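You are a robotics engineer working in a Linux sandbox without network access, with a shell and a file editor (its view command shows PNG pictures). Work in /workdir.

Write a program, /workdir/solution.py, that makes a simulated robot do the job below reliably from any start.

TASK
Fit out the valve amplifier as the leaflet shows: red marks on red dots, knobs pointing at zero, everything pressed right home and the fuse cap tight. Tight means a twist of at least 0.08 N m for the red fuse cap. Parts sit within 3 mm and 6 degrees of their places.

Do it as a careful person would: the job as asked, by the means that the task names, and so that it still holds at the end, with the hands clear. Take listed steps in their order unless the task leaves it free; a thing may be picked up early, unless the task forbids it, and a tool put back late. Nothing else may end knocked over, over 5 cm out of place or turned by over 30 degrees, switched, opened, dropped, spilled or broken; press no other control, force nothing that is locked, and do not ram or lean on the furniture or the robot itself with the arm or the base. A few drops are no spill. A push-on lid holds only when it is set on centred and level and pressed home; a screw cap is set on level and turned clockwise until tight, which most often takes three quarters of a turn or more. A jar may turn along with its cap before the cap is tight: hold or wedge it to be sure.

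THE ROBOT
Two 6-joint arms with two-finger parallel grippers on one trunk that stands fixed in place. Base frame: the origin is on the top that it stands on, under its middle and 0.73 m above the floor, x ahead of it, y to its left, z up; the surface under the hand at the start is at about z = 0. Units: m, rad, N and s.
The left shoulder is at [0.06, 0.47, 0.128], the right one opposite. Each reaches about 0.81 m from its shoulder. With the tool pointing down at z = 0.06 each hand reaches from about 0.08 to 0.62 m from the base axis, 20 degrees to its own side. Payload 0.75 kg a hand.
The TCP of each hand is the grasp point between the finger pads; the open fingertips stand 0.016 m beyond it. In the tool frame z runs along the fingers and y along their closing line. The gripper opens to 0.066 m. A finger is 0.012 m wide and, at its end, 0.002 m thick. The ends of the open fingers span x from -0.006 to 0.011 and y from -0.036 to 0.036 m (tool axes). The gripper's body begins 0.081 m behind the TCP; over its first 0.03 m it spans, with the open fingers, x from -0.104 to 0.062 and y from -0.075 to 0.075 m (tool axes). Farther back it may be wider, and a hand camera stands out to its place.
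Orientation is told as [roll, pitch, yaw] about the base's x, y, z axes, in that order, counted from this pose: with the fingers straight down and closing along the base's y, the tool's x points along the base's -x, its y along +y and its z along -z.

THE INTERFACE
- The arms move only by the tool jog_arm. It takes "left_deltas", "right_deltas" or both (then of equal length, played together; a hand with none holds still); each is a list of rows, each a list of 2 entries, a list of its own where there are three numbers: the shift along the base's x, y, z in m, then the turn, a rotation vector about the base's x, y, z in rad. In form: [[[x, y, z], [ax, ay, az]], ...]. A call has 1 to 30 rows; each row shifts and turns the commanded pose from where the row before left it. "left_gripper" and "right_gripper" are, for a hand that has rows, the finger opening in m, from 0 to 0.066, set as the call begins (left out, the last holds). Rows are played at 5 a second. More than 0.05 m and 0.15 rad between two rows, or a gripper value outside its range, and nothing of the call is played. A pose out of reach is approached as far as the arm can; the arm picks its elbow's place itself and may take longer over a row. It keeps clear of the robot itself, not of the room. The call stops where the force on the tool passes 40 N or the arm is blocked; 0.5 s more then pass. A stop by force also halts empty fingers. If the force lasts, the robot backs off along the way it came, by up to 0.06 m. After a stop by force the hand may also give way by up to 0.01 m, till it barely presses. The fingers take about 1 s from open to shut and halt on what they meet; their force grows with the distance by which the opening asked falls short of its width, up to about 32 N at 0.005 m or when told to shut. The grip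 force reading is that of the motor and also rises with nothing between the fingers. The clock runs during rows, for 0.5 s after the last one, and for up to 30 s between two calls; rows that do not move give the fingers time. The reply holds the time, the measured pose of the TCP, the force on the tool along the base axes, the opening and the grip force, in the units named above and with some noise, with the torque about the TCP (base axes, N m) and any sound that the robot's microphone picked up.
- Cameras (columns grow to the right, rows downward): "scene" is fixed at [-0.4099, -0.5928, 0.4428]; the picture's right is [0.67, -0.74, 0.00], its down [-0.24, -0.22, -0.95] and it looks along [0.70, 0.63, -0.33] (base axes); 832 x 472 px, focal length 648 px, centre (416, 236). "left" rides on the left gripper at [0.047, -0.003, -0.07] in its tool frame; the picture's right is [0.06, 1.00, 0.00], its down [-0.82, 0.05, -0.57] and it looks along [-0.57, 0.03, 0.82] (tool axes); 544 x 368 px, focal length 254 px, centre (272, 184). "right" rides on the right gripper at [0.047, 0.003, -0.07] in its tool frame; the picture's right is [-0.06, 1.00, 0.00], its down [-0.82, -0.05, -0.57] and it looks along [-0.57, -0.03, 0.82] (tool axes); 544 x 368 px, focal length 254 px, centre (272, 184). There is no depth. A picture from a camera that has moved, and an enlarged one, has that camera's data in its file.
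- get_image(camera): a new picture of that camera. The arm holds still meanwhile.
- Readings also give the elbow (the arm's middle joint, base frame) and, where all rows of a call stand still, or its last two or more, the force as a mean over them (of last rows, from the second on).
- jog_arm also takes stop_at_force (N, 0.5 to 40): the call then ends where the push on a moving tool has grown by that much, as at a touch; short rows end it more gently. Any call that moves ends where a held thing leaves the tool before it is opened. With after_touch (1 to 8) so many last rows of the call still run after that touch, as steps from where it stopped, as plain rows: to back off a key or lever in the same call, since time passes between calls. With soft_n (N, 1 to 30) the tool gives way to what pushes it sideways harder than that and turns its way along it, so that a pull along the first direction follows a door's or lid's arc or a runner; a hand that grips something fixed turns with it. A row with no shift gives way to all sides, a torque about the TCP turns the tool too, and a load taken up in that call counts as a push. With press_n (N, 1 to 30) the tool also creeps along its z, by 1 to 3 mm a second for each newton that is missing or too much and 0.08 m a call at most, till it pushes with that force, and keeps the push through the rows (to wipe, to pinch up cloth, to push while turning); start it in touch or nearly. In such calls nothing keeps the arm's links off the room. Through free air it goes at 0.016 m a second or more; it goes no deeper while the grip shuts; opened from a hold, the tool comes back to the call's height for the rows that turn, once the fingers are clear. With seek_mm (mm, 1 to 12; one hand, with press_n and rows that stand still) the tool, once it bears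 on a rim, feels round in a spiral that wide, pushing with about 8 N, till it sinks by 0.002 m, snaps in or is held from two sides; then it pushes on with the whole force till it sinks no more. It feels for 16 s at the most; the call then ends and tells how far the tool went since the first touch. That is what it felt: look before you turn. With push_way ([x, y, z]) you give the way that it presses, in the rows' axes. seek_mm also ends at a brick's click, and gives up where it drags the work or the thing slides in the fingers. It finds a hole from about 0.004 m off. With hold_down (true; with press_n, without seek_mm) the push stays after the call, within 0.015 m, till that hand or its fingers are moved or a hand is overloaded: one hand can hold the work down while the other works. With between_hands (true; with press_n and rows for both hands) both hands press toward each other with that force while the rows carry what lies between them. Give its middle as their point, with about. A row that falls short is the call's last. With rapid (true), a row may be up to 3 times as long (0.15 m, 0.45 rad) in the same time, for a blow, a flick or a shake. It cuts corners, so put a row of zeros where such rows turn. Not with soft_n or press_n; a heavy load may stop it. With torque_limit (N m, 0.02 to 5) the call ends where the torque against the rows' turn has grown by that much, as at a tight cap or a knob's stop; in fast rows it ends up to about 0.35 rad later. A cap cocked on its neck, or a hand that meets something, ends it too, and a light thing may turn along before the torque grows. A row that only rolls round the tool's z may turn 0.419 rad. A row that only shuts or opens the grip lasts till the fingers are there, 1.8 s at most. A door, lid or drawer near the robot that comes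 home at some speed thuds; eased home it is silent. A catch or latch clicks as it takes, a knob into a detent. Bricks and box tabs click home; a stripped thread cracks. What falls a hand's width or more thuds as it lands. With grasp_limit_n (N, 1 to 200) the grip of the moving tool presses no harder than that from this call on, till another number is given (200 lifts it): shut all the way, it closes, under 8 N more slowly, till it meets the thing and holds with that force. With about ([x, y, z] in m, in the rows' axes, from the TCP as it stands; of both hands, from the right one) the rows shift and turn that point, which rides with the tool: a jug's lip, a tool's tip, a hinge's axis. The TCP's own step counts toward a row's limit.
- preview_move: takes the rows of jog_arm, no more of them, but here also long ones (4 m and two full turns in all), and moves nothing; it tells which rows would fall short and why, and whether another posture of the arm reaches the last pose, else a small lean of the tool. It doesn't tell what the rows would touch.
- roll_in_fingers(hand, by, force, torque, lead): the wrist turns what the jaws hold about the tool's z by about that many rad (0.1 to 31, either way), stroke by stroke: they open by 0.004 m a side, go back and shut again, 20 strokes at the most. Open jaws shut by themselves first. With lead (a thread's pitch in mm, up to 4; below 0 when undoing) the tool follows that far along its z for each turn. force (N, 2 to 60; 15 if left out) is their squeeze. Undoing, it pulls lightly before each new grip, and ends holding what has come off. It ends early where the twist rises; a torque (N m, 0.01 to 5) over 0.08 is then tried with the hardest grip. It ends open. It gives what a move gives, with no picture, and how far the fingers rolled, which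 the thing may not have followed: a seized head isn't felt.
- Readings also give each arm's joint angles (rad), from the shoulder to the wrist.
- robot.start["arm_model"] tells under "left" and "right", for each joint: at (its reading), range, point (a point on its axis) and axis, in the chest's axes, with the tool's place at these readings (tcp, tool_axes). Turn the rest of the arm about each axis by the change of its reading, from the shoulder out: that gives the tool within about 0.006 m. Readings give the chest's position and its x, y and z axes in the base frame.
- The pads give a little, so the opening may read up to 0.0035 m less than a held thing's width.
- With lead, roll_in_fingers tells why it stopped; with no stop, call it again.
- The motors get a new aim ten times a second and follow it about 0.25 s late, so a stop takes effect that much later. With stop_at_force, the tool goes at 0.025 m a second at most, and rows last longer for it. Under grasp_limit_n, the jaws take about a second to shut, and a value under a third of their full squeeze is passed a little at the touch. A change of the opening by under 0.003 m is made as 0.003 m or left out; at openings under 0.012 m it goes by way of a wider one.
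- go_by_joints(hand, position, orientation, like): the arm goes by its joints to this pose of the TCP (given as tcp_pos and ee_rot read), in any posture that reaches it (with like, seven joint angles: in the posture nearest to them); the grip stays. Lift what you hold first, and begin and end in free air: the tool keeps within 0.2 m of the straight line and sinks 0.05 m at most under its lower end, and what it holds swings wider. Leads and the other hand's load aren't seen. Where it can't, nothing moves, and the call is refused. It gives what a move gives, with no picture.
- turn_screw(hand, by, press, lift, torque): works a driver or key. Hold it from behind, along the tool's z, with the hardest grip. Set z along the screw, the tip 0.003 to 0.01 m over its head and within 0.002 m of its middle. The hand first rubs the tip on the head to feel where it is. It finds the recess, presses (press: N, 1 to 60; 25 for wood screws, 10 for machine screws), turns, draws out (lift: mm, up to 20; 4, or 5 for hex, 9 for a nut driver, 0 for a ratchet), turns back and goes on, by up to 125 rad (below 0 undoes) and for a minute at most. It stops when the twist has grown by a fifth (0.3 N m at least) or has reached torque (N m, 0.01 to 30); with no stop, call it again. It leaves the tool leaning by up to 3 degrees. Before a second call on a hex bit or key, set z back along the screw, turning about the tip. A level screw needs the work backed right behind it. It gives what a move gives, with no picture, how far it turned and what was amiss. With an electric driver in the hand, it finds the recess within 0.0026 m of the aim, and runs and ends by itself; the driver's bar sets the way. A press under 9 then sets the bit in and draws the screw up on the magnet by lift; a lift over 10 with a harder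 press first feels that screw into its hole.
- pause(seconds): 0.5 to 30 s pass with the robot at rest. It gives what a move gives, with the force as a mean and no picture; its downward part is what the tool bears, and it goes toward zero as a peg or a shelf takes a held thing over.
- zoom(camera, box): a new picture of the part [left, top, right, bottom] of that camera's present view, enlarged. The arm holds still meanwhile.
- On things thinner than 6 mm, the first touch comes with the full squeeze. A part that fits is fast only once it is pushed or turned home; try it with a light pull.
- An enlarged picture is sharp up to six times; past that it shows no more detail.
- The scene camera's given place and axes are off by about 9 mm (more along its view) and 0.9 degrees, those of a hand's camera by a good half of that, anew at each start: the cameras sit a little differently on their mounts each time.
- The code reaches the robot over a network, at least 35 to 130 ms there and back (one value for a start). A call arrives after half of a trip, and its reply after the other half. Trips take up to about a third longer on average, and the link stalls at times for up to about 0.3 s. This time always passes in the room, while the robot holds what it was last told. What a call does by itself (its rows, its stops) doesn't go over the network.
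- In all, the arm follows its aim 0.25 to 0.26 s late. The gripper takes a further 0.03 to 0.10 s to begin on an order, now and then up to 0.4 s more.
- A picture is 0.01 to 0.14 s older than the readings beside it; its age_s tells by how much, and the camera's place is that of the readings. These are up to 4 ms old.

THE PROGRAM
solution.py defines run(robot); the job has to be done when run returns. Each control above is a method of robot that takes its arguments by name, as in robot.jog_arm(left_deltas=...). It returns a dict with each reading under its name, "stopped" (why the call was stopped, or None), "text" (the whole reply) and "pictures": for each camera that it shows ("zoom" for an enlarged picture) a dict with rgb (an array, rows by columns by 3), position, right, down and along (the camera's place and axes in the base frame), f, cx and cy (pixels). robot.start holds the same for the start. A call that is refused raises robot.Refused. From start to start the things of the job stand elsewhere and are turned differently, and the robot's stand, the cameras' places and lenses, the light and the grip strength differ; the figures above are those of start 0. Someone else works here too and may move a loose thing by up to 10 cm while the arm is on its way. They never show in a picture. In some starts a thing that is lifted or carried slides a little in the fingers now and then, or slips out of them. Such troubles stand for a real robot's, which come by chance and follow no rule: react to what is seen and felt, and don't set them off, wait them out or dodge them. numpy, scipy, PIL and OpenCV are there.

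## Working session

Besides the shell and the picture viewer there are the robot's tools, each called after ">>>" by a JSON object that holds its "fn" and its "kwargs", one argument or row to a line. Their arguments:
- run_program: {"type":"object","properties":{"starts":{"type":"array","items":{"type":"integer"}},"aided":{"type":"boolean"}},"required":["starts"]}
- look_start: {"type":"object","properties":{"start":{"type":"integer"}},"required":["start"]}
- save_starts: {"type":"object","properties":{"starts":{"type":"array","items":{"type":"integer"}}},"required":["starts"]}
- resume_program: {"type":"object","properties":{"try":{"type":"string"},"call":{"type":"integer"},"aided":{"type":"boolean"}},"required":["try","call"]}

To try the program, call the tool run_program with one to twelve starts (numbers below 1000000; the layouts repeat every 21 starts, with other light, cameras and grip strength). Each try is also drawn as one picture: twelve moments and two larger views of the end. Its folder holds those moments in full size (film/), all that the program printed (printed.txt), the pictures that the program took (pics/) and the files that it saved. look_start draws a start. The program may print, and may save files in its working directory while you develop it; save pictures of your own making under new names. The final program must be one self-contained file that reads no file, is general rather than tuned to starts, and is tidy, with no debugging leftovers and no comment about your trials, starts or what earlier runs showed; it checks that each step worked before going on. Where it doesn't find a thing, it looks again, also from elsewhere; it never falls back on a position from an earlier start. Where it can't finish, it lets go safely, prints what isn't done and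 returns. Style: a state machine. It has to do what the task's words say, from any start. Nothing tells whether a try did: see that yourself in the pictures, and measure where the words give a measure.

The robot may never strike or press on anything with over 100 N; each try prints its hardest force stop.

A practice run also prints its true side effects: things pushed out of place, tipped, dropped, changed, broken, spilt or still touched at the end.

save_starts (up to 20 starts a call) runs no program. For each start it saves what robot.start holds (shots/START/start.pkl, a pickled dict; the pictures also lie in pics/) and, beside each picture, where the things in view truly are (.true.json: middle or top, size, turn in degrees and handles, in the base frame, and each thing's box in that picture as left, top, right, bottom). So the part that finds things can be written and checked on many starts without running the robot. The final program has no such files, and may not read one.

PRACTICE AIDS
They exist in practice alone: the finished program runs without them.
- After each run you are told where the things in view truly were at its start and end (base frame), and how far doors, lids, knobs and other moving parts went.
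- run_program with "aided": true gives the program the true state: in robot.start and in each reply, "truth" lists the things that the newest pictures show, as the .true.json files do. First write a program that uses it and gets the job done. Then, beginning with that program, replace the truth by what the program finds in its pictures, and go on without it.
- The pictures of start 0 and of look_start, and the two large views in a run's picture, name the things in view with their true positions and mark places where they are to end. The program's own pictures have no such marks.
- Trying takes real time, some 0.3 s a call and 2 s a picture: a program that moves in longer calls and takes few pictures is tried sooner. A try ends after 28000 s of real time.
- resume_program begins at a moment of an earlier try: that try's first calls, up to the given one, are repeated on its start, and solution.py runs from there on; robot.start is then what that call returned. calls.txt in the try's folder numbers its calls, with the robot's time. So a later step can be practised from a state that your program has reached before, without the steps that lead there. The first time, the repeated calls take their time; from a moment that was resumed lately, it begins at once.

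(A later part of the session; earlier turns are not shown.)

```bash
cd /workdir && cat src/74_planning.py src/80_handling.py 
```

```text
# ------------------------------------------------------------------------------------------------
# Planning a part's way home. Where no one grip suits both ends, the part is set down on the way
# (a valve in the block, anything else on the table) and taken again, by either hand.
# ------------------------------------------------------------------------------------------------

LEG_COST = 1.5


def hold_costs(cell, arm, thing, places, grips, rise):
    """How ill each grip suits the thing at each place: places by grips, infinite where it can't be done.

    The hand has to be able to come and go along its fingers, and to lift the thing by the rise.
    """
    at = places[:, None] @ np.array([grip.pose for grip in grips])
    costs = np.full(at.shape[:2], np.inf)
    rows, columns = np.nonzero(np.isfinite(arm.solve(at, 0.03)[..., 0]))
    at = at[rows, columns]
    joints = arm.solve(np.array([at, shift(UP * rise) @ at, at @ shift(-UP * STAND_OFF)]), 0.03)
    fine = np.ptp(joints, axis=0).max(-1) < 0.9
    gaps = np.array([grip.gap for grip in grips])[columns]
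    for gap in np.unique(gaps):
        some = fine & (gaps == gap)
        room = arm_clearance(arm, joints[:, some], cell.furniture(thing), gap).min(0)
        over_table = arm_clearance(arm, joints[0, some], [TABLE], gap)
        leeway = arm.leeway(joints[:, some]).min(0)
        awkward = np.maximum(1 - leeway / 0.25, 0) ** 2 + np.maximum(1 - room / 0.012, 0) * 1.5
        costs[rows[some], columns[some]] = np.where((room > 1.5 * MM) & (over_table > 0.5 * MM), awkward, np.inf)
    return costs + [grip.cost for grip in grips]


def fitting_costs(cell, arm, thing, step, grips):
    """As hold_costs, at the step's homes. It helps if the hand's own camera sees the red mark."""
    poses = np.array([grip.pose for grip in grips])
    costs = 0.5 * np.array([grip.cost for grip in grips])
    if thing.kind in PLUG_INS:
        costs += 0.25 * (1 + unit(place(poses, CAMERA_ON_TOOL)[:, :2])[:, 1])
    if thing.kind is CAP:
        costs += np.where(poses[:, 2, 2] > -np.cos(5 * DEG), np.inf, 0)
    rise = thing.kind.depth + thing.kind.headroom
    return costs + hold_costs(cell, arm, thing, cell.chassis @ step.homes, grips, rise)


def resting_places(cell, thing):
    """The poses in which the thing can be set down."""
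    others = [other.middle for other in cell.things if other is not thing and other.kind.holds]
    holes = [hole for hole in holes_for(thing.kind, cell.things)
             if all(length((hole - middle)[:2]) > 0.03 for middle in others)]
    if thing.kind in PLUG_INS:
        return np.array([shift(hole) @ turn("z", yaw) @ shift([0, -MM, 0]) for hole in holes for yaw in circle(24)])
    if thing.kind is FUSE:
        return np.array([on_table(*hole[:2], yaw, 5 * MM) for hole in holes for yaw in circle(12)])
    x, y, yaw = grid(np.arange(0.11, 0.52, 0.03), np.arange(-0.33, 0.34, 0.03), circle(12))
    poses = on_table(x, y, yaw) @ thing.kind.stances[0].pose
    free = clearance(*placed_balls(poses, thing.kind.balls), cell.furniture(thing)) > 0.022
    return poses[cell.random.permutation(np.flatnonzero(free))[:400]]


def cheapest(grips, costs, count):
    return [grips[index] for index in np.argsort(costs)[:count] if np.isfinite(costs[index])]


class Plan:
    """The places where a part could be set down, and what it costs to get it home from each."""

    def __init__(self, cell, thing, step):
        self.cell, self.thing, self.step = cell, thing, step
        self.rests = resting_places(cell, thing).reshape(-1, 4, 4)
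        self.remaining = None

    def costs_from_rests(self):
        if self.remaining is None:
            grips = grips_for(Thing(self.thing.kind, np.eye(4)))
            tables, endings = [], []
            for arm in self.cell.arms:
                costs = fitting_costs(self.cell, arm, self.thing, self.step, grips).min(0)
                useful = cheapest(grips, costs, 30) + cheapest(grips, [grip.cost for grip in grips], 72)[::6]
                tables.append(hold_costs(self.cell, arm, self.thing, self.rests, useful, STAND_OFF))
                endings.append(fitting_costs(self.cell, arm, self.thing, self.step, useful).min(0))
            table, ending = np.hstack(tables), np.concatenate(endings)
            for _ in range(2):
                self.remaining = LEG_COST + (table + ending).min(1)
                ending = np.minimum(ending, (table + self.remaining[:, None]).min(0, initial=np.inf))
        return self.remaining

    def endings(self, arm, grips, by_way_of_rests):
        """For each grip, the cost of going on to each home, and then to each resting place."""
        costs = fitting_costs(self.cell, arm, self.thing, self.step, grips)
        if not by_way_of_rests:
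            return costs
        via = hold_costs(self.cell, arm, self.thing, self.rests, grips, STAND_OFF) + self.costs_from_rests()[:, None]
        return np.vstack([costs, via])

    def choose_grip(self):
        """The arm and the grip with which to take the part from where it rests."""
        grips, options = grips_for(self.thing), []
        for by_way_of_rests in (False, True):
            for arm in self.cell.arms:
                first = hold_costs(self.cell, arm, self.thing, self.thing.pose[None], grips, STAND_OFF)[0]
                first = self.cell.varied(first)
                order = np.argsort(first)[:min(np.isfinite(first).sum(), 60 if by_way_of_rests else len(grips))]
                if len(order):
                    total = first[order] + self.endings(arm, [grips[index] for index in order], by_way_of_rests).min(0)
                    options.append((total.min(), arm, grips[order[total.argmin()]]))
            cost, arm, grip = min(options, key=lambda option: option[0], default=(np.inf, None, None))
            if cost < LEG_COST + 0.3:
                break
        if not np.isfinite(cost):
            raise Setback(f"no hand can take the {self.thing.kind.name} from where it is")
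        trace("grip", cost=cost, arm=arm, grip=grip)
        return arm, grip

    def choose_place(self, arm):
        """Where the held part is to go: its home in the chassis frame and None, or None and a resting pose."""
        costs = self.endings(arm, [arm.grip], self.remaining is not None)[:, 0]
        if not np.isfinite(costs.min()):
            costs = self.endings(arm, [arm.grip], True)[:, 0]
        if not np.isfinite(costs.min()):
            raise Setback(f"there is no place for the {self.thing.kind.name} as it is held")
        index = costs.argmin() - len(self.step.turns)
        trace("place", cost=costs.min(), index=index)
        return (self.step.homes[index], None) if index < 0 else (None, self.rests[index])
# ------------------------------------------------------------------------------------------------
# Looking closely, taking and setting down
# ------------------------------------------------------------------------------------------------

def close_look(cell, arm, thing, margin=0.02):
    """A picture enlarged round a thing at rest."""
    corners = moved(thing.pose, np.vstack([solid.balls()[:, :3] for solid in thing.kind.solids]))
    view = arm.look(corners, margin)
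    return view.without(arm.carried().bodies) if arm.held else view


def go_and_look(cell, arm, thing, tilts, liking=None):
    """Looks at a thing from close by; liking rates the directions (from the thing) to look from."""
    distance = max(0.2, 2.0 * length(np.ptp(thing.kind.shape.corners, axis=0)))
    joints, far, tilt, azimuth = vantages(arm, thing.middle, distance * np.array([1, 1.3]), DEG * np.array(tilts))
    if not len(joints):
        raise Setback(f"the {arm.name} camera cannot get at the {thing.kind.name}")
    points = moved(thing.pose, thing.kind.balls[:, :3])
    points = points[points[:, 2] > floor_under(thing)][::max(1, len(points) // 12)]
    costs = 0.12 * travel(arm.joints, joints) + far - 2 * cell.sees(arm, joints, points, thing).mean(1)
    costs += tilt if liking is None else -liking(-pointing(azimuth, tilt, 0)[:, :3, 2])
    cell.go_to_best(arm, joints, costs)
    return close_look(cell, arm, thing, 0.03)


def locate(cell, arm, thing):
    """Finds the thing's pose from above; returns the view."""
    tall = upright(thing.pose) and thing.kind in (*PLUG_INS, FUSE)
    view = go_and_look(cell, arm, thing, (45, 55) if tall else (5, 20, 35, 50))
    fit = find_near([view], thing.kind, thing.middle, 0.016)
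    trace("locate", view=view, thing=thing, fit=fit)
    if fit.score < GOOD_FIT:
        raise Missing(thing)
    thing.pose = fit.pose
    return view


def find_mark(cell, arm, thing, view):
    """Finds how a part is turned about its axis, from as many sides as it takes."""
    shape, views = thing.kind.shape, [view]
    facing = place(thing.pose @ turn("z", circle(36)), [0, -1, 0]) - place(thing.pose)
    unseen = np.ones(len(facing))
    for _ in range(4):
        turned = Thing(thing.kind, best_turn(views, shape, thing.pose, floor_under(thing)))
        fit = fit_resting(views, turned, (2 * MM, 1.2 * MM), marks=True)
        trace("mark", view=views[-1], thing=thing, fit=fit)
        if mark_shown(fit, shape):
            thing.pose = fit.pose
            return True
        unseen *= np.where(facing @ unit(place(views[-1].pose) - thing.middle) > 0.4, 0.2, 1.0)
        views.append(go_and_look(cell, arm, thing, (20, 35, 50, 60),
                                 lambda ways: 4 * (ways @ facing.T > 0.45) @ unseen / unseen.sum()))
    return False


def take(cell, arm, thing, grip):
    """Takes hold of a thing at rest, after a last look from just before it, and lifts it."""
    cell.park(cell.other(arm))
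    for _ in range(3):
        cell.go(arm, arm.reach(thing.pose @ grip.pose @ shift(-UP * STAND_OFF)), WIDE_OPEN)
        view = close_look(cell, arm, thing, 0.012)
        fit = fit_resting([view], thing, (5 * MM, 3 * MM, 1.5 * MM), 4 * MM)
        trace("last look", view=view, thing=thing, fit=fit)
        if fit.score < GOOD_FIT:
            raise Missing(thing)
        strayed, thing.pose = length(place(fit.pose) - place(thing.pose)), fit.pose
        if strayed < 6 * MM:
            break
    target = thing.pose @ grip.pose
    onward = target[:3, 2]
    arm.line(shift(-onward * 0.025) @ target, gap=grip.gap)
    arm.line(target, 0.15)
    arm.settle(target, onward, tolerance=1.2 * MM, tries=2)
    arm.set_gap(0.0)
    trace("closed", arm=arm, thing=thing, grip=grip, target=target)
    if not grip.width - 6 * MM < arm.opening < grip.width + 3 * MM:
        arm.set_gap(grip.gap)
        raise Missing(thing)
    arm.held, arm.grip = thing, copy.copy(grip)
    arm.grip.pose = inverse(thing.pose) @ arm.tool
    arm.back_off(UP)
    check_hold(arm)


def check_hold(arm):
    """Finds with the hand's own camera how the part sits in the fingers."""
    thing = arm.carried()
    if arm.has_lost_hold():
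        raise Setback(f"the {thing.kind.name} slipped out of the fingers")
    view = arm.look(moved(thing.pose, thing.kind.balls[:, :3]), 0.01)
    fit = fit_held([view], thing, arm.grip, (2.5 * MM, 1.5 * MM, MM), slack=0.1)
    slid = fit_held([view], thing, arm.grip, (5 * MM, 3 * MM, 1.5 * MM, MM))
    trace("slid", score=slid.score, kept=fit.score)
    if slid.score > fit.score + 0.08:
        fit = slid
    trace("held", view=view, thing=thing, fit=fit, arm=arm)
    if fit.score >= GOOD_FIT:
        arm.grip.pose = inverse(fit.pose) @ arm.tool


def let_go(arm):
    """Opens the fingers and draws them back."""
    arm.carried()
    arm.held = None
    arm.set_gap(arm.grip.gap)
    arm.back_off(-arm.tool[:3, 2])


def follow_block(cell, arm, rest):
    """The resting pose, corrected by a look at the block that it is in, if any."""
    for block in cell.loose(VALVE_BLOCK) + cell.loose(FUSE_BLOCK):
        if block.solids[0].distance(place(rest)) < 2 * MM:
            view = close_look(cell, arm, block, 0.012)
            fit = fit_resting([view], block, (5 * MM, 3 * MM, 1.5 * MM), 4 * MM)
            trace("block", view=view, thing=block, fit=fit)
            if fit.score < GOOD_FIT:
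                raise Missing(block)
            rest, block.pose = flattened(fit.pose) @ inverse(flattened(block.pose)) @ rest, fit.pose
    return rest


def set_down(cell, arm, rest):
    """Sets the held part down in a resting pose."""
    thing = arm.held
    cell.park(cell.other(arm))
    cell.go(arm, arm.reach(shift(UP * STAND_OFF) @ rest @ arm.grip.pose))
    check_hold(arm)
    rest = follow_block(cell, arm, rest)
    sunk = max(thing.kind.stances[0].floor - moved(rest, thing.kind.shape.corners)[:, 2].min(), 0)
    foot = place(inverse(arm.grip.pose), UP * thing.kind.shape.corners[:, 2].min())
    above = shift(UP * (sunk + 5 * MM)) @ rest @ arm.grip.pose
    arm.line(above, 0.15)
    arm.settle(above, -UP, foot)
    trace("above rest", arm=arm, thing=thing, rest=rest)
    height = arm.push(shift(-UP * 5 * MM) @ rest @ arm.grip.pose, -UP, foot, lambda _: 4.0) - 5 * MM
    arm.relax(-UP)
    if height > 4 * MM:
        raise Setback(f"the {thing.kind.name} met something {height / MM:.0f} mm above its resting place")
    let_go(arm)
    thing.pose = rest
```

```bash
cd /workdir && cat src/84_inserting.py src/86_screwing.py 
```

```text
# ------------------------------------------------------------------------------------------------
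# Fitting a part to the chassis. One hand holds it, and both cameras see it with the chassis.
# ------------------------------------------------------------------------------------------------

HOVER = 4 * MM
RIM_FORCE = 12.0
# Where to aim, beside the middle of its place, each time that a part has stopped on the rim.
NUDGES = 1.4 * MM * np.array([[0, 0, 0], [0, 0, 0], [1, 0, 0], [-1, 0, 0], [0, 1, 0], [0, -1, 0]])


class Insertion:
    """The chassis pose here is the one that suits the holding arm, with what is left of its errors."""

    def __init__(self, cell, arm, home):
        self.cell, self.arm, self.home = cell, arm, home
        self.watcher, self.thing, self.kind = cell.other(arm), arm.held, arm.held.kind
        self.chassis = cell.chassis
        self.tip = UP * self.kind.shape.corners[:, 2].min()
        self.snaps = cell.link.snaps
        self.tries = self.looks = self.presses = 0

    @property
    def snapped(self):
        return self.cell.link.snaps > self.snaps

    @property
    def down(self):
        return -self.chassis[:3, 2]

    @property
    def floor(self):
        """The height below which the part is hidden in the chassis."""
        return place(self.chassis @ self.home)[2] + (self.kind.depth if self.kind is FUSE else -MM)

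    @property
    def foot(self):
        """The part's lowest point in the tool's frame."""
        return place(inverse(self.arm.grip.pose), self.tip)

    def tool_at(self, height):
        return self.chassis @ shift(UP * height + NUDGES[self.tries]) @ self.home @ self.arm.grip.pose

    def is_in(self, height):
        return height < 0.75 * self.kind.depth

    # Looking

    def watch(self):
        """Brings the other camera to where it sees the part's place, clear of the holding hand's way."""
        cell, arm = self.cell, self.arm
        tools = np.array([self.tool_at(self.kind.depth), self.tool_at(0), self.tool_at(0) @ shift(-UP * STAND_OFF)])
        stops = [arm_solids(arm, joints) for joints in (*arm.reach(tools), arm.joints)]
        home = self.chassis @ self.home
        points = moved(home, self.kind.balls[:, :3] * [1, 1, 0] + UP * (self.kind.depth + HOVER))
        points = np.unique(points.round(3), axis=0)
        joints, far, tilt, azimuth = vantages(self.watcher, place(home, UP * 0.02), [0.2, 0.25, 0.31, 0.38, 0.45],
                                              DEG * np.array([35, 45, 55, 65]), circle(24), circle(8))
        part = cell.sees(self.watcher, joints, points, self.thing, stops[0]).mean(1)
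        marks = cell.sees(self.watcher, joints, moved(self.chassis, SPOT_PLACES[::2] + UP * 2 * MM), more=stops[0]).mean(1)
        front = np.cos(azimuth - heading(home) - np.pi / 2) * (self.kind in PLUG_INS)
        own_sight = unit(place(home) - place(tools[0], CAMERA_ON_TOOL))
        alike = np.maximum(pointing(azimuth, tilt, 0)[:, :3, 2] @ own_sight - 0.65, 0)
        costs = 3 * far + 1.5 * np.abs(tilt - 55 * DEG) + 5 * alike - 3 * part - 1.5 * marks - 0.3 * front
        cell.go_to_best(self.watcher, joints, costs + 0.05 * travel(self.watcher.joints, joints), sum(stops, []))

    def registered_view(self, arm):
        """A view of the part and its place, and the chassis as that camera sees it, or None."""
        near = SPOT_PLACES[np.argsort(length(SPOT_PLACES - place(self.home)))[:26]]
        points = np.vstack([moved(self.chassis, [*near, place(self.home)]), moved(self.thing.pose, self.kind.balls[:, :3])])
        view = arm.look(points, 0.008)
        if arm is self.watcher:
            fingers = finger_corners(self.arm.tool, self.arm.opening)
            ranges = [length(corners[:4].mean(0) - place(view.pose)) for corners in fingers]
            view.blot([corners for corners, far in zip(fingers, ranges) if far < min(ranges) + 0.7 * self.arm.opening])
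        bare = view.without([body for thing in {self.thing, *self.cell.fitted} for body in thing.bodies])
        chassis, seen = track_chassis(bare, self.chassis, CALIBRATED)
        trace("marks", count=len(seen), arm=arm)
        if len(seen) < 7:
            return view, None
        if self.kind in (FUSE, CAP):
            holder = chassis @ shift([*FUSE_HOLDER, PLATE])
            doubt = [2 * MM, 2 * MM, 0.5 * MM, 1e-4, 1e-4, 1e-4]
            fit = fit_outlines([bare], HOLDER_SHAPE.body, holder, holder, doubt, (3 * MM, 1.5 * MM))
            trace("holder", view=bare, fit=fit, thing=Thing(Kind("holder", HOLDER_SHAPE, [], [], ()), holder))
            if fit.score >= FAIR_FIT:
                chassis = fit.pose @ inverse(holder) @ chassis
        return view, chassis

    def look(self):
        """Finds the chassis anew. Returns the two views, and whether the holding hand's shows it."""
        (own, own_chassis), (side, side_chassis) = map(self.registered_view, (self.arm, self.watcher))
        if own_chassis is None and side_chassis is None:
            raise Setback("the chassis is not where it was")
        self.chassis = side_chassis if own_chassis is None else own_chassis
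        self.cell.set_chassis(self.chassis)
        if side_chassis is None:
            return [own], True
        return [own, side.taken_from(self.chassis @ inverse(side_chassis) @ side.pose)], own_chassis is not None

    def measure(self, reaches=(3 * MM, 1.5 * MM, MM)):
        """Finds the held part and the chassis anew; returns the part's pose in the frame of its home."""
        if self.arm.has_lost_hold():
            raise Setback(f"the {self.kind.name} slipped out of the fingers")
        self.arm.carried()
        views, linked = self.look()
        fit = fit_held(views if linked else views[:1], self.thing, self.arm.grip, reaches, floor=self.floor)
        if not linked:
            # The part itself links the two cameras: one sees it in the hand, the other over the chassis.
            beside = fit_outlines(views[1:], self.kind.shape.pieces, fit.pose, fit.pose,
                                  [3 * MM, 3 * MM, 1.5 * MM, 0.006, 0.006, 0.01], (5 * MM, 3 * MM, 1.5 * MM, MM), self.floor)
            trace("beside", view=views[1], thing=self.thing, fit=beside)
            self.chassis = fit.pose @ inverse(beside.pose) @ self.chassis
            fit.score = min(fit.score, beside.score)
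        error = inverse(self.chassis @ self.home) @ fit.pose
        trace("measure", views=views, thing=self.thing, fit=fit, error=error, arm=self.arm, chassis=self.chassis, linked=linked)
        if fit.score < 0.8 * GOOD_FIT:
            raise Setback(f"the {self.kind.name} does not show where the fingers should hold it")
        self.thing.pose = fit.pose
        self.arm.grip.pose = inverse(fit.pose) @ self.arm.tool
        return error

    def inspect(self):
        """The pose of the released part in the frame of its home, or None if it does not show there."""
        views, linked = self.look()
        home = self.chassis @ self.home
        views = views if linked else views[1:]
        doubt = [1.5 * MM, 1.5 * MM, 5 * MM, 0.02, 0.02, 0.1 if self.kind.shape.marks else 0.005]
        fit = max((fit_outlines(views, self.kind.shape.pieces, home, home, doubt, (3 * MM, 1.5 * MM, MM), self.floor,
                                shift(UP * height) @ home) for height in np.arange(0, self.kind.depth, 4 * MM)),
                  key=lambda fit: fit.score)
        trace("inspect", views=views, thing=self.thing, fit=fit, error=inverse(home) @ fit.pose, chassis=self.chassis, linked=linked)
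        return inverse(home) @ fit.pose if fit.score >= 0.8 * GOOD_FIT else None

    # Moving

    def arrive(self):
        """Brings the part high over its place, then down to where it is seen well."""
        cell, arm = self.cell, self.arm
        cell.park(self.watcher)
        low = self.kind.depth + self.kind.headroom
        hovers = np.array([self.tool_at(height) for height in np.linspace(low, max(low, 0.11), 9)])
        joints = arm.solve(hovers, 0.02)
        steady = np.cumprod(np.abs(np.diff(joints, axis=0)).max(1) < 0.25).sum()
        cell.go(arm, arm.reach(hovers[steady]))
        check_hold(arm)
        self.watch()
        self.look()
        arm.line(self.tool_at(low), 0.2)
        self.measure((5 * MM, 3 * MM, 1.5 * MM))
        arm.line(self.tool_at(low - 5 * MM), 0.15)

    def align(self):
        """Brings the part's tip just over its place."""
        height = self.kind.depth + HOVER
        for _ in range(4):
            self.arm.line(self.tool_at(height), 0.12)
            self.arm.settle(self.tool_at(height), self.down, self.foot)
            error = self.measure()
            miss = length((place(self.home @ error, self.tip) - place(self.home) - NUDGES[self.tries])[:2])
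            if miss < 0.9 * MM and lean(error) < 1.5 * DEG and abs(heading(error)) < 2 * DEG:
                return
        if miss > 2 * MM or lean(error) > 4 * DEG:
            raise Setback(f"the {self.kind.name} does not come to rest over its place")

    def press(self):
        """Pushes the part in, gently as long as it may be on the rim; returns whether it went in."""
        def allowed(left):
            return self.kind.push if self.is_in(left + self.kind.stop) else min(self.kind.push, RIM_FORCE)

        left = self.arm.push(self.tool_at(self.kind.stop), self.down, self.foot, allowed)
        self.arm.relax(self.down)
        if self.snapped or not self.is_in(left + self.kind.stop):
            return self.snapped
        error = self.measure((5 * MM, 3 * MM, 1.5 * MM, MM))
        return self.is_in(error[2, 3]) and length(place(error, self.tip)[:2]) < 2.5 * MM and lean(error) < 10 * DEG

    def lift(self):
        """Draws the part up again for another try."""
        self.arm.back_off(-self.down, self.kind.depth + HOVER)
        self.tries = (self.tries + 1) % len(NUDGES)
        if self.tries == 0:
            raise Setback(f"the {self.kind.name} does not go into its place")
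        self.measure((5 * MM, 3 * MM, 1.5 * MM))

    def press_home(self, height):
        """Presses with the fingertips on the top of the released part, which stands that high."""
        cell, home, presses = self.cell, self.chassis @ self.home, presses_for(self.kind)
        costs = np.array([hold_costs(cell, arm, self.thing, home[None], presses, 0.02)[0] + (arm is self.watcher)
                          + 0.3 * travel(arm.joints, np.nan_to_num(arm.solve(home @ [press.pose for press in presses])))
                          for arm in cell.arms])
        if not np.isfinite(costs.min()):
            raise Setback(f"no hand can press on the {self.kind.name}")
        which, index = np.unravel_index(cell.varied(costs).argmin(), costs.shape)
        arm, press = cell.arms[which], presses[index]
        cell.park(cell.other(arm))
        cell.go(arm, arm.reach(shift(UP * (height + 0.02)) @ home @ press.pose), press.gap)
        above, fingertips = shift(UP * (height + HOVER)) @ home @ press.pose, FINGERTIP.mean(0)
        arm.line(above, 0.12)
        arm.settle(above, self.down, fingertips)
        arm.push(shift(-UP * 5 * MM) @ home @ press.pose, self.down, fingertips, lambda _: MOST_FORCE)
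        arm.relax(self.down)
        arm.back_off(UP)
        arm.set_gap(WIDE_OPEN)
        self.presses += 1
# ------------------------------------------------------------------------------------------------
# Screwing the fuse cap tight: strokes of the wrist, with the fingers upright round the cap
# ------------------------------------------------------------------------------------------------

TIGHT_TWIST = 0.08
CAP_PITCH = 1.5 * MM
CAP_GAP = 0.032
TWIST_ROW, TWIST_ROWS, SINK_PER_ROW = 0.12, 3, 0.1 * MM


def free_rolls(cell, arm, cap):
    """The least and the most roll that the tool can turn to from where it is."""
    rolls = np.linspace(JOINT_LOW[5] + 0.08, JOINT_HIGH[5] - 0.08, 60) + arm.offsets[5]
    postures = np.column_stack([np.tile(arm.joints[:5], (len(rolls), 1)), rolls])
    blocked = rolls[arm_clearance(arm, postures, cell.furniture(cap), CAP_GAP) < MM]
    now = arm.joints[5]
    return (max(blocked[blocked < now] + 0.15, default=rolls[0]), min(blocked[blocked > now] - 0.15, default=rolls[-1]))


def read_twist(arm):
    """The twist against a clockwise turn, the wrist's friction included; the mean of some readings."""
    twists = [-arm.reading("moment") @ arm.tool[:3, 2]]
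    for _ in range(2):
        arm.link.call("pause", seconds=0.5)
        twists.append(-arm.reading("moment") @ arm.tool[:3, 2])
    return np.mean(twists)


def stroke(arm, last_roll, easy):
    """Turns the gripped cap till the last roll or till it resists; returns the turn, and whether it did.

    easy collects the twists of the free turning. A cap that holds fast pushes the hand aside.
    """
    start, first_roll, rows, resists = place(arm.tool), arm.joints[5], 0, False
    axis = arm.aim_for(arm.joints, arm.lead)[:3, 2]
    while not resists and arm.joints[5] + TWIST_ROW * TWIST_ROWS < last_roll:
        reply = arm.jog([[(-UP * SINK_PER_ROW).tolist(), (axis * TWIST_ROW).tolist()]] * TWIST_ROWS)
        rows += TWIST_ROWS
        twist, aside = read_twist(arm), length((place(arm.tool) - start)[:2])
        resists = bool(reply["stopped"]) or aside > 3 * MM or (len(easy) > 1 and twist > np.median(easy) + TIGHT_TWIST)
        trace("twist", roll=arm.joints[5] - first_roll, twist=twist, aside=aside / MM, sunk=(start - place(arm.tool))[2] / MM, resists=resists)
        if not resists:
            easy.append(twist)
    unpressed = max(rows * SINK_PER_ROW - (start - place(arm.tool))[2], 0)
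    arm.jog([[(UP * unpressed).tolist(), STILL_ROW[1]]])
    return arm.joints[5] - first_roll, resists


def screw_tight(cell, arm, cap, chassis):
    """Screws on the cap that stands on its holder, till it resists at once under a new grip as well."""
    hold = CAP.holds[0]
    tools = chassis @ cap.home @ shift(UP * (hold.height + hold.back + 2) * MM) @ pointing(circle(24), 0, 0)
    joints = arm.solve(tools, -0.012)
    joints = joints[np.isfinite(joints[:, 0])]
    joints = joints[arm_clearance(arm, joints, cell.furniture(cap), CAP_GAP) > MM]
    if not len(joints):
        raise Setback(f"the {arm.name} arm cannot get at the fuse cap")
    posture = joints[np.abs(joints[:, 5] - arm.joints[5]).argmin()]
    if length(place(arm.tool) - place(tools[0])) > 0.01:
        cell.go(arm, arm.reach(shift(UP * 0.04) @ tool_pose(arm.side, posture)), CAP_GAP)
        arm.line(tool_pose(arm.side, posture), 0.15)
    easy, resisted = [], False
    for _ in range(10):
        posture[5] = arm.joints[5]
        arm.follow([posture], 0.15, CAP_GAP)
        posture[5], last_roll = free_rolls(cell, arm, cap)
        arm.follow([posture])
        arm.settle(tool_pose(arm.side, posture), -UP)
        arm.set_gap(0.0)
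        if abs(arm.opening - hold.width * MM) > 4 * MM:
            raise Setback("the fuse cap is not between the fingers")
        turned, resists = stroke(arm, last_roll, easy)
        arm.set_gap(CAP_GAP)
        if resisted and resists and turned < 2.5 * TWIST_ROW * TWIST_ROWS:
            return arm.back_off(UP)
        resisted = resists
    raise Setback("the fuse cap does not come tight")
```

```bash
cd /workdir && cat src/90_job.py; cat exp/h2.py; cat st.py lg.py sh.sh exp/off.py
```

```text
# ------------------------------------------------------------------------------------------------
# The job as a state machine. Each state does one thing, checks it, and names the next state.
# ------------------------------------------------------------------------------------------------

SETBACKS_PER_STEP = 10
SEATED = 1.5 * MM
# A picture that makes no sense can also fail in the arithmetic.
FAULTS = Setback, ValueError, IndexError, cv2.error


class State(Enum):
    CALIBRATE = auto()
    FIND_CHASSIS = auto()
    SURVEY = auto()
    CHOOSE = auto()
    LOCATE = auto()
    TAKE = auto()
    CARRY = auto()
    SET_DOWN = auto()
    ALIGN = auto()
    PRESS = auto()
    SCREW = auto()
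    CHECK = auto()
    PRESS_HOME = auto()
    RECOVER = auto()
    FINISH = auto()
    END = auto()


class Job:
    def __init__(self, robot):
        self.cell = Cell(robot)
        self.steps = list(STEPS)
        self.state = State.CALIBRATE
        self.calibrated = self.surveyed = False
        self.setbacks = self.legs = 0
        self.thing = self.plan = self.rest = self.insertion = self.error = None

    def run(self):
        while self.state is not State.END:
            trace("state", job=self)
            try:
                self.state = getattr(self, self.state.name.lower())()
            except FAULTS as setback:
                self.note(setback)
                self.state = State.RECOVER if self.setbacks <= SETBACKS_PER_STEP else State.FINISH

    def note(self, setback):
        print(f"{self.state.name}: {setback}")
        trace("setback", setback=setback, job=self)
        self.setbacks += 1
        self.cell.unrest = min(0.4 * self.setbacks, 1.6)
        self.surveyed &= not isinstance(setback, Missing)

    # Getting to know the cell

    def calibrate(self):
        self.cell.calibrate()
        self.calibrated = True
        return State.SURVEY

    def find_chassis(self):
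        cell = self.cell
        arm = cell.other(cell.holder) if cell.holder else cell.nearest(place(cell.chassis))
        cell.park(cell.other(arm))
        cell.find_chassis(arm, CALIBRATED)
        return State.CHOOSE if self.surveyed else State.SURVEY

    def survey(self):
        self.cell.survey()
        kinds = [thing.kind for thing in self.cell.things]
        wanted = [step.kind for step in STEPS] + [VALVE_BLOCK, FUSE_BLOCK, LEAFLET]
        lacking = [kind for kind in wanted if kinds.count(kind) < wanted.count(kind)]
        if lacking and self.setbacks < 2:
            raise Missing(Thing(lacking[0], None))
        self.surveyed = True
        return State.CHOOSE

    # Getting a part to its place

    def choose(self):
        cell = self.cell
        if not self.steps:
            return State.FINISH
        if cell.holder:
            self.plan = Plan(cell, self.thing, self.steps[0])
            return State.CARRY
        if self.insertion and self.thing.home is not None:
            self.insertion.chassis = cell.chassis
            self.insertion.watch()
            return State.CHECK
        things = cell.loose(self.steps[0].kind)
        if not things:
            raise Missing(Thing(self.steps[0].kind, None))
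        self.thing = things[cell.varied(np.array([0.2 * lean(thing.pose) for thing in things])).argmin()]
        return State.LOCATE

    def locate(self):
        cell, thing = self.cell, self.thing
        self.legs += 1
        if self.legs % 6 == 0:
            raise Missing(thing)
        arm = cell.nearest(thing.middle)
        cell.park(cell.other(arm))
        view = locate(cell, arm, thing)
        if thing.kind.shape.marks and not find_mark(cell, arm, thing, view) and upright(thing.pose):
            raise Setback(f"the mark of the {thing.kind.name} does not show")
        return State.TAKE

    def take(self):
        self.plan = Plan(self.cell, self.thing, self.steps[0])
        arm, grip = self.plan.choose_grip()
        take(self.cell, arm, self.thing, grip)
        return State.CARRY

    def carry(self):
        home, self.rest = self.plan.choose_place(self.cell.holder)
        if home is None:
            return State.SET_DOWN
        self.insertion = Insertion(self.cell, self.cell.holder, home)
        self.insertion.arrive()
        return State.ALIGN

    def set_down(self):
        set_down(self.cell, self.cell.holder, self.rest)
        return State.LOCATE

    # Fitting it

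    def align(self):
        self.insertion.align()
        return State.PRESS

    def press(self):
        insertion, arm = self.insertion, self.insertion.arm
        if not insertion.press():
            insertion.lift()
            return State.ALIGN
        self.thing.home = insertion.home
        if self.thing.kind is CAP:
            arm.held = None
            arm.set_gap(CAP_GAP)
            return State.SCREW
        let_go(arm)
        self.cell.set_chassis(self.cell.chassis)
        return State.CHECK

    def screw(self):
        insertion = self.insertion
        self.cell.park(insertion.watcher)
        screw_tight(self.cell, insertion.arm, self.thing, insertion.chassis)
        insertion.presses += 1
        insertion.watch()
        return State.CHECK

    def check(self):
        insertion, kind = self.insertion, self.thing.kind
        self.error = error = insertion.inspect()
        insertion.looks += 1
        if error is None and not insertion.snapped:
            if insertion.looks >= 3:
                self.cell.things.remove(self.thing)
                self.insertion = None
                raise Missing(self.thing)
            raise Setback(f"the {kind.name} does not show in its place")
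        if kind is CAP and not insertion.presses:
            return State.SCREW
        seated = error is None or error[2, 3] < SEATED
        if insertion.presses < 2 and not (seated and (insertion.snapped or insertion.presses or kind is FUSE)):
            return State.SCREW if kind is CAP else State.PRESS_HOME
        if not seated and error[2, 3] > 2 * SEATED:
            print(f"Not done: the {kind.name} stands {error[2, 3] / MM:.0f} mm proud.")
        trace("done", job=self)
        self.steps.pop(0)
        self.insertion, self.setbacks, self.legs, self.cell.unrest = None, 0, 0, 0.0
        return State.CHOOSE

    def press_home(self):
        self.insertion.press_home(max(self.error[2, 3], 0))
        self.insertion.watch()
        return State.CHECK

    # Setbacks, and the end

    def recover(self):
        """Frees both hands from what they touch, and forgets a part that has slipped out."""
        cell = self.cell
        for arm in cell.arms:
            if arm.has_lost_hold():
                cell.things.remove(arm.held)
                arm.held, self.surveyed = None, False
            if cell.room(arm) < 0.015:
                if not arm.held and arm.gap < MM:
                    arm.set_gap(arm.opening + 0.012)
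                arm.back_off(UP if arm.held else -arm.tool[:3, 2])
        return State.FIND_CHASSIS if self.calibrated else State.CALIBRATE

    def finish(self):
        cell = self.cell
        for action in [self.recover, self.put_away, *(partial(cell.park, arm) for arm in cell.arms)]:
            for _ in range(3):
                try:
                    action()
                    break
                except FAULTS as setback:
                    self.note(setback)
        print("Not done: " + ", ".join(step.kind.name for step in self.steps) if self.steps else "All parts are fitted.")
        return State.END

    def put_away(self):
        """Sets a part that is still held down wherever it can rest."""
        arm = self.cell.holder
        if arm:
            rests = resting_places(self.cell, arm.held).reshape(-1, 4, 4)
            costs = self.cell.varied(hold_costs(self.cell, arm, arm.held, rests, [arm.grip], STAND_OFF)[:, 0])
            if not np.isfinite(costs).any():
                raise Setback(f"there is no place to set the {arm.held.kind.name} down")
            set_down(self.cell, arm, rests[costs.argmin()])


def run(robot):
    Job(robot).run()
import sys,os; sys.path[:0]=['/workdir','/workdir/exp']
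os.environ.setdefault('OMP_NUM_THREADS','1'); os.environ.setdefault('OPENBLAS_NUM_THREADS','1')
import core
from core import *
from dev import *
import copyreg, traceback, resource, builtins
cv2.setNumThreads(1)
NAMES={'small valve':SMALL_VALVE,'large valve':LARGE_VALVE,'blue can capacitor':CAPACITOR,'red fuse cap':CAP,'large cream knob':LARGE_KNOB,'small cream knob':SMALL_KNOB,'valve guard':GUARD,'beech valve block':VALVE_BLOCK,'beech fuse block':FUSE_BLOCK,'ceramic fuse':FUSE,'leaflet':LEAFLET}
TRUE={k.name:n for n,k in NAMES.items()}
COL={'dark':(0,255,0),'bright':(0,200,255),'red':(255,255,0),'blue':(255,255,0),'wood':(0,80,255),'cream':(255,0,255),'any':(255,0,255)}
class T: n=0; robot=None; f=None; base=0; job=None; seen={}; marks=[]; handled=None
KINDS={k.name:k for k in NAMES.values()}
def kind_named(n): return KINDS[n]
copyreg.pickle(Kind,lambda k:(kind_named,(k.name,)))
def link_from(r,snaps): l=Link.__new__(Link); l.snaps=snaps; l.readings=r; return l
copyreg.pickle(Link,lambda l:(link_from,(slim(l.readings),l.snaps)))
def ncall(): return len(T.robot.calls)+T.base
def now(): return '[%d|%.0f]'%(ncall(),T.robot.t)
def n6(pose): x=numbers(pose); return np.r_[x[:3]*1000,np.degrees(x[3:])].round(1)
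def shot(v,tag,things=(),label='',chassis=None,floor=-1):
    im=np.ascontiguousarray((255*(v.rgb/255)**0.75*(0.75+0.25*v.free[...,None])).astype(np.uint8))
    def dot(p,c,r=0.7): cv2.circle(im,(int(p[0]*16),int(p[1]*16)),int(r*16),c,-1,cv2.LINE_AA,4)
    for pieces,pose in things:
        L=outline(v,pieces,pose,2*MM if len(things)==1 else 5*MM,floor=floor)
        for p,o in zip(L.pixels,L.owners): dot(p,COL[pieces[o].look])
    if chassis is not None:
        for p in v.project(moved(chassis,SPOT_PLACES)):
            if abs(p).max()<2000: dot(p,(255,128,0))
    T.n+=1; cv2.putText(im,'%d %s %s'%(T.n,tag,label),(3,14),0,0.5,(255,255,0),1,cv2.LINE_AA)
    os.makedirs('t',exist_ok=True); cv2.imwrite('t/%03d.jpg'%T.n,im[...,::-1],[1,88]); return T.n
def keep(**k):
    if T.f is None: T.f=open('records.pkl','wb')
    pickle.dump(dict(k,call=ncall(),truth=dict(T.robot.truth)),T.f); T.f.flush()
def true_rel(kind,home):
    """true pose of the part against its home: mm x y z, yaw, tilt"""
    tr=T.robot.truth
    if TRUE[kind.name] not in tr or 'amplifier chassis' not in tr: return ''
    c=tr['amplifier chassis'][0]; C=on_table(*c['centre'][:2],np.radians(c['yaw'])); want=place(home,kind.shape.middle)
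    t=min(tr[TRUE[kind.name]],key=lambda t:length(place(inverse(C),t['centre'])-want))
    return 'TRUE %s yaw %.0f tilt %.0f'%(((place(inverse(C),t['centre'])-want)*1000).round(0),np.degrees(wrapped(np.radians(t['yaw']-c['yaw']))),t['tilt'])
def hook(name,k,r):
    if name in('jog_arm',) and (r.get('stopped') or r.get('heard')): P(now(),'!!',r.get('stopped') or '',r.get('heard') or '')
    j=T.job; busy=TRUE[j.thing.kind.name] if j and j.thing else None
    if j and j.cell.holder: T.handled=busy
    if name not in('start','get_image','zoom'): return
    for n,ts in T.robot.fresh.items():
        if 'key' in n: continue
        old=T.seen.setdefault(n,[]); used=set()
        dist=lambda t,o: length(np.subtract(t['centre'],o['centre']))+0.0008*abs(np.degrees(wrapped(np.radians(t['yaw']-o['yaw']))))
        for t in sorted(ts,key=lambda t:min([dist(t,o) for o in old]+[9])):
            d=[dist(t,o)+9*(i in used) for i,o in enumerate(old)]
            if len(old)<(2 if n=='small valve' else 1) and (not d or min(d)>0.02): used.add(len(old)); old.append(t); continue
            i=int(np.argmin(d)); used.add(i); mine=n==T.handled
            if d[i]>0.0035 and not mine: P(now(),'MOVED',n,old[i]['centre'],old[i]['yaw'],old[i]['tilt'],'->',t['centre'],t['yaw'],t['tilt'])
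            if d[i]>0.0035 or mine: old[i]=t
        if n==T.handled and not j.cell.holder and not j.insertion and j.state is State.LOCATE: T.handled=None
def trace(tag,**k):
    if 'fit' in k:
        f,th=k['fit'],k['thing']; views=k.get('views') or [k['view']]
        pieces=th.kind.shape.pieces if len(f.support)==len(th.kind.shape.pieces) else th.kind.shape.body
        ns=[shot(v,tag,[(pieces,f.pose)],'%s %.2f'%(th.kind.name,f.score),chassis=k.get('chassis')) for v in views]
        arm=k.get('arm')
        keep(tag=tag,n=ns,views=[pack(v) for v in views],kind=th.kind.name,prior=th.pose,pose=f.pose,score=f.score,grip=arm and arm.grip and vars(arm.grip).copy(),chassis=k.get('chassis'))
        extra=''
        if 'error' in k:
            extra=' marks %s ERR %s %s'%(T.marks[-2:],n6(k['error']@shift(UP*th.kind.shape.corners[:,2].min()*(tag=='measure'))),true_rel(th.kind,T.job.insertion.home))
        if tag=='mark': i=len(th.kind.shape.body); extra=' mark %.2f %.0f'%(f.support[i],f.amount[i]*1000)
        if tag=='held': extra=' (slid %.2f kept %.2f)'%T.slid
        P(now(),tag,ns,th.kind.name,'%.2f'%f.score,'d',n6(inverse(th.pose)@f.pose),extra)
    elif tag=='slid': T.slid=(k['score'],k['kept'])
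    elif tag=='marks': T.marks=T.marks[-1:]+[k['count']]
    elif tag=='push':
        a=k['arm']; P('   push F%.0f left %.1f'%(k['force'],k['left']*1000),(k['miss']*1000).round(1),a.reading('wrist_force'),k['reply']['stopped'] or '',k['reply'].get('heard') or '')
    elif tag=='grip':
        g=k['grip']; z=g.pose[:3,2]; P(now(),'grip',k['arm'].name,'cost %.2f h%.0f w%.0f tilt %.0f eye'%(k['cost'],g.height*1000,g.width*1000,np.degrees(np.arccos(-z[2]))),(place(g.pose@k['arm'].mount)*1000).round())
    elif tag=='closed':
        a=k['arm']; P(now(),'closed %.1f F %.1f miss'%(a.opening*1000,a.reading('finger_force')),n6(inverse(k['target'])@a.tool))
    elif tag=='above rest':
        a=k['arm']; P(now(),tag,n6(inverse(k['rest'])@a.carried().pose))
    elif tag=='state':
        j=k['job']; os.makedirs('cp',exist_ok=True); pickle.dump(j,open('cp/%d.pkl'%ncall(),'wb')); P(now(),'==',j.state.name,j.steps[0].kind.name if j.steps else '','cpu %.0f'%time.process_time())
    elif tag=='setback':
        e=k['setback']; tb=traceback.extract_tb(e.__traceback__)
        P(now(),'SETBACK',k['job'].state.name,type(e).__name__,e,'|',' '.join('%s:%d'%(f.name,f.lineno) for f in tb[1:]))
    elif tag=='done':
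        j=k['job']; P(now(),'DONE',j.thing.kind.name,'legs',j.legs,'snapped',j.insertion.snapped,'presses',j.insertion.presses,'tries',j.insertion.tries,true_rel(j.thing.kind,j.thing.home))
    elif tag=='chassis':
        c=T.robot.truth.get('amplifier chassis'); P(now(),tag,k['arm'].name,k['count'],None if k['chassis'] is None else n6(k['chassis']),c and (c[0]['centre'],c[0]['yaw']))
    elif tag=='identify': P('   identify',[q.name for q in k['kinds']],np.sort(k['scores'],1)[:,::-1][:,:4].round(2).tolist())
    elif tag=='survey':
        c=k['cell']; ns=[shot(v,tag,[(t.kind.shape.body,t.pose) for t in c.things]) for v in k['views']]
        keep(tag=tag,n=ns,views=[pack(v) for v in k['views']],chassis=c.chassis,things=[(t.kind.name,t.pose,t.home) for t in c.things]); o=[]
        for th in c.things:
            tr=[np.array(t['centre']) for t in T.seen.get(TRUE[th.kind.name],[])]
            if th.home is None: o.append('%s %s'%(th.kind.name,'%.0f'%(min(length(th.middle-x) for x in tr)*1000) if tr else (th.middle*1000).round()))
        P(now(),tag,ns[0],ns[-1],'; '.join(o),'clutter',len(c.clutter))
    else: P(now(),tag,' '.join('%s=%s'%(a,round(float(b),3) if isinstance(b,(float,np.floating)) else b) for a,b in k.items()))
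core.trace=trace
core.print=lambda *a: P(now(),'PRINT',*a) if a[0].startswith(('Not','All')) else None
def finish(robot):
    robot.get_image(camera='scene')
    a=T.job.cell.arms
    for arm in a: arm.look()
    P(now(),'END cpu %.0f rss %.0f'%(time.process_time(),resource.getrusage(0).ru_maxrss/1024))
    for s in STEPS: P('   FINAL',s.kind.name,true_rel(s.kind,s.home))
@guarded
def full(robot):
    T.robot=robot; robot.hook=hook; hook('start',{},robot.start); T.job=Job(robot); T.job.run(); finish(robot)
def resumed(run,call,prepare=None):
    @guarded
    def go(robot):
        T.robot=robot; T.base=call; robot.hook=hook
        T.job=j=pickle.load(open('/workdir/runs/%s/cp/%d.pkl'%(run,call),'rb')); j.cell.link.robot=robot
        if prepare: prepare(j)
        j.run(); finish(robot)
    return go
"""short summary of runs: st.py prefix"""
import sys,glob,re
for d in sorted(sum([glob.glob('/workdir/runs/%s*'%p) for p in sys.argv[1:]],[])):
    try: L=open(d+'/log.txt').read().splitlines()
    except OSError: print(d,'no log'); continue
    print('#',d.split('/')[-1]); done=[]; seen={}; n=0
    for l in L:
        l=re.sub(r'\s+',' ',l).replace('[ ','[').replace(' ]',']').replace('. ',' ').replace('.]',']')
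        m=re.search(r'DONE (.*) legs (\d+) snapped (\w+) presses (\d+) tries (\d+)',l)
        if m: done.append(m[1].replace('small ','s').replace('large ','l').replace('fuse cap','cap')[:5]+('/L'+m[2] if m[2]!='1' else '')+('/nosnap' if m[3]=='False' and 'fuse' not in m[1] else '')+('/P'+m[4] if int(m[4])>('cap' in m[1].split()) else '')+('/T'+m[5] if m[5]!='0' else ''))
        elif re.search('SETBACK|MOVED|PRINT|END|Error|stopped|thud|crack|pop',l) and 'push F' not in l: 
            key=re.sub(r'[-\d.]+','',l); seen[key]=seen.get(key,0)+1; n+=seen[key]<=1
            if seen[key]<=1 and (n<=12 or 'END' in l): print('  ',l[:150])
        elif 'FINAL' in l and len(done)==9:
            m=re.search(r'FINAL (.*) TRUE \[(.*)\] yaw (\S+) tilt (\S+)',l)
            if m:
                v=[abs(float(x)) for x in m[2].split()]; y=abs(float(m[3])); y=0 if 'fuse' in m[1] else min(y,abs(180-y)) if 'guard' in m[1] else y
                if max(v)>1.5 or y>3 or float(m[4])>2: print('  ',l)
    print('   done:',' '.join(done))
import sys,re
L=open('/workdir/runs/%s/log.txt'%sys.argv[1]).read().splitlines(); a=int(sys.argv[2]) if len(sys.argv)>2 else 0; b=int(sys.argv[3]) if len(sys.argv)>3 else 10**9
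o=[];cur=0;push=[]
for l in L:
    m=re.match(r'\[(\d+)\|',l)
    if m: cur=int(m[1])
    if not a<=cur<=b: continue
    m=re.match(r'\s+push F(\d+) left (\S+) \[(.*?)\] \[(.*?)\](.*)',l)
    if m: push.append('%s:%.0f%s'%(m[2],float(m[4].split()[2]),'!'+m[5].strip()[:20] if m[5].strip() else '')); continue
    if push: o.append('   push '+' '.join(push)); push=[]
    if l.startswith(('  ','plan cpu','mark found','Traceback')) and 'File' not in l: continue
    o.append(re.sub(r'\s+',' ',l).replace('[ ','[').replace(' ]',']').replace(". "," ").replace(".]","]")[:170])
if push: o.append('   push '+' '.join(push))
print('\n'.join(o))
#!/bin/bash
# sh.sh run cols scale n1 n2 ... -> v/a.png
r=$1; c=$2; s=$3; shift 3; f=""; for n in "$@"; do f="$f $(printf 'runs/%s/t/%03d.jpg' $r $n)"; done; python3 mont.py v/a.png $c $s $f
import sys; sys.path[:0]=['/workdir','/workdir/exp']
from core import *
import pickle, time, json, glob
from PIL import Image
np.set_printoptions(precision=2,suppress=True,linewidth=200)
class FakeRobot:
    def __init__(s,start): s.start=start
def arms_for(start):
    link=Link(FakeRobot(start)); return link,{n:Arm(link,n) for n in SIDES}
def save(name,im): Image.fromarray(np.clip(im,0,255).astype(np.uint8)).save('/workdir/v/'+name)
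def sheet(name,ims,cols,scale=1.0):
    ims=[cv2.resize(np.clip(i,0,255).astype(np.uint8),None,fx=scale,fy=scale,interpolation=cv2.INTER_AREA if scale<1 else cv2.INTER_CUBIC) for i in ims]
    h=max(i.shape[0] for i in ims); w=max(i.shape[1] for i in ims); rows=-(-len(ims)//cols)
    o=np.zeros((rows*h,cols*w,3),np.uint8)
    for k,i in enumerate(ims): o[k//cols*h:k//cols*h+i.shape[0],k%cols*w:k%cols*w+i.shape[1]]=i
    save(name,o)
def dots(im,px,col=(255,0,255),r=1):
    for p in np.reshape(px,(-1,2)):
        if np.abs(p).max()<5000: cv2.circle(im,(int(p[0]*16),int(p[1]*16)),int(r*16),col,-1 if r<=1.5 else 1,cv2.LINE_AA,4)
def text(im,t,y=14,col=(255,255,0)): cv2.putText(im,str(t),(3,y),cv2.FONT_HERSHEY_SIMPLEX,0.5,col,1,cv2.LINE_AA)
def u8(v): return np.ascontiguousarray(np.clip(v.rgb,0,255).astype(np.uint8))
class _A:
    def __init__(s,n): s.name=n; s.side=SIDES[n]
def unpack(d):
    v=View.__new__(View); v.__dict__.update(d); v.rgb=d['rgb'].astype(np.float32); v.arm=_A(d['name']); v.smoothed={}; v.inner=cv2.erode(v.free,np.ones((7,7),np.uint8),borderValue=0); return v
def load(path): return [unpack(d) for d in pickle.load(open(path,'rb'))]
def rect(v,T,xr,yr,ppm=6,gamma=0.7,gridstep=5):
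    """plane z=0 of pose T, mm ranges; x right, y up"""
    xs=np.arange(xr[0]*ppm,xr[1]*ppm)/ppm; ys=np.arange(yr[1]*ppm,yr[0]*ppm,-1)/ppm
    im=sample(v.rgb,v.project(moved(T,plane(xs*MM,ys*MM,0.0))),cv2.INTER_CUBIC)
    im=np.ascontiguousarray(np.clip(255*(np.clip(im,0,255)/255)**gamma*1.1,0,255).astype(np.uint8)); o=im.copy()
    for x in range(-300,300,gridstep):
        if xr[0]<x<xr[1]:
            c=int((x-xr[0])*ppm); cv2.line(o,(c,0),(c,im.shape[0]),(0,255,255) if x%(2*gridstep)==0 else (0,120,160),1)
            if x%(2*gridstep)==0: cv2.putText(im,str(x),(c+1,10),0,0.35,(255,255,0),1,cv2.LINE_AA); cv2.putText(o,str(x),(c+1,10),0,0.35,(255,255,0),1,cv2.LINE_AA)
        if yr[0]<x<yr[1]:
            c=int((yr[1]-x)*ppm); cv2.line(o,(0,c),(im.shape[1],c),(0,255,255) if x%(2*gridstep)==0 else (0,120,160),1)
            if x%(2*gridstep)==0: cv2.putText(im,str(x),(1,c-1),0,0.35,(255,255,0),1,cv2.LINE_AA); cv2.putText(o,str(x),(1,c-1),0,0.35,(255,255,0),1,cv2.LINE_AA)
    return cv2.addWeighted(im,0.7,o,0.3,0)

COL={'dark':(0,255,0),'bright':(0,200,255),'red':(255,255,0),'blue':(255,255,0),'wood':(0,80,255),'cream':(255,0,255),'any':(255,0,255)}
def overlay(v,pieces,pose,floor=-1,im=None,gamma=0.75):
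    if im is None: im=np.ascontiguousarray((255*(v.rgb/255)**gamma).astype(np.uint8))
    L=outline(v,pieces,pose,1.5*MM,floor=floor)
    for p,o in zip(L.pixels,L.owners): dots(im,p,COL[pieces[o].look],0.7)
    return im
def records(*runs):
    for r in runs:
        with open('/workdir/runs/%s/records.pkl'%r,'rb') as f:
            while True:
                try: d=pickle.load(f)
                except Exception: break
                d['run']=r; yield d
KIND={k.name:k for k in (SMALL_VALVE,LARGE_VALVE,CAPACITOR,FUSE,CAP,LARGE_KNOB,SMALL_KNOB,GUARD,VALVE_BLOCK,FUSE_BLOCK,LEAFLET)}
def n6(pose): x=numbers(pose); return np.r_[x[:3]*1000,np.degrees(x[3:])].round(1)
def crop(v,im,pts,pad=0.25,size=360):
    p=v.project(pts); lo,hi=p.min(0),p.max(0); c=(lo+hi)/2; h=(hi-lo).max()*(0.5+pad); s=size/(2*h)
    M=np.float32([[s,0,size/2-s*c[0]],[0,s,size/2-s*c[1]]]); return cv2.warpAffine(im,M,(size,size),flags=cv2.INTER_CUBIC),M
def closeup(v,shape,pose,floor=-1,size=360,label='',pieces=None,gamma=0.7):
    im,M=crop(v,(255*(v.rgb/255)**gamma).astype(np.uint8),moved(pose,shape.corners),0.12,size); pieces=pieces or shape.pieces
    L=outline(v,pieces,pose,2.0*MM,floor=floor)
    for p,o in zip(L.pixels@M[:,:2].T+M[:,2],L.owners): dots(im,p,COL[pieces[o].look],0.9)
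    text(im,label); return im
```

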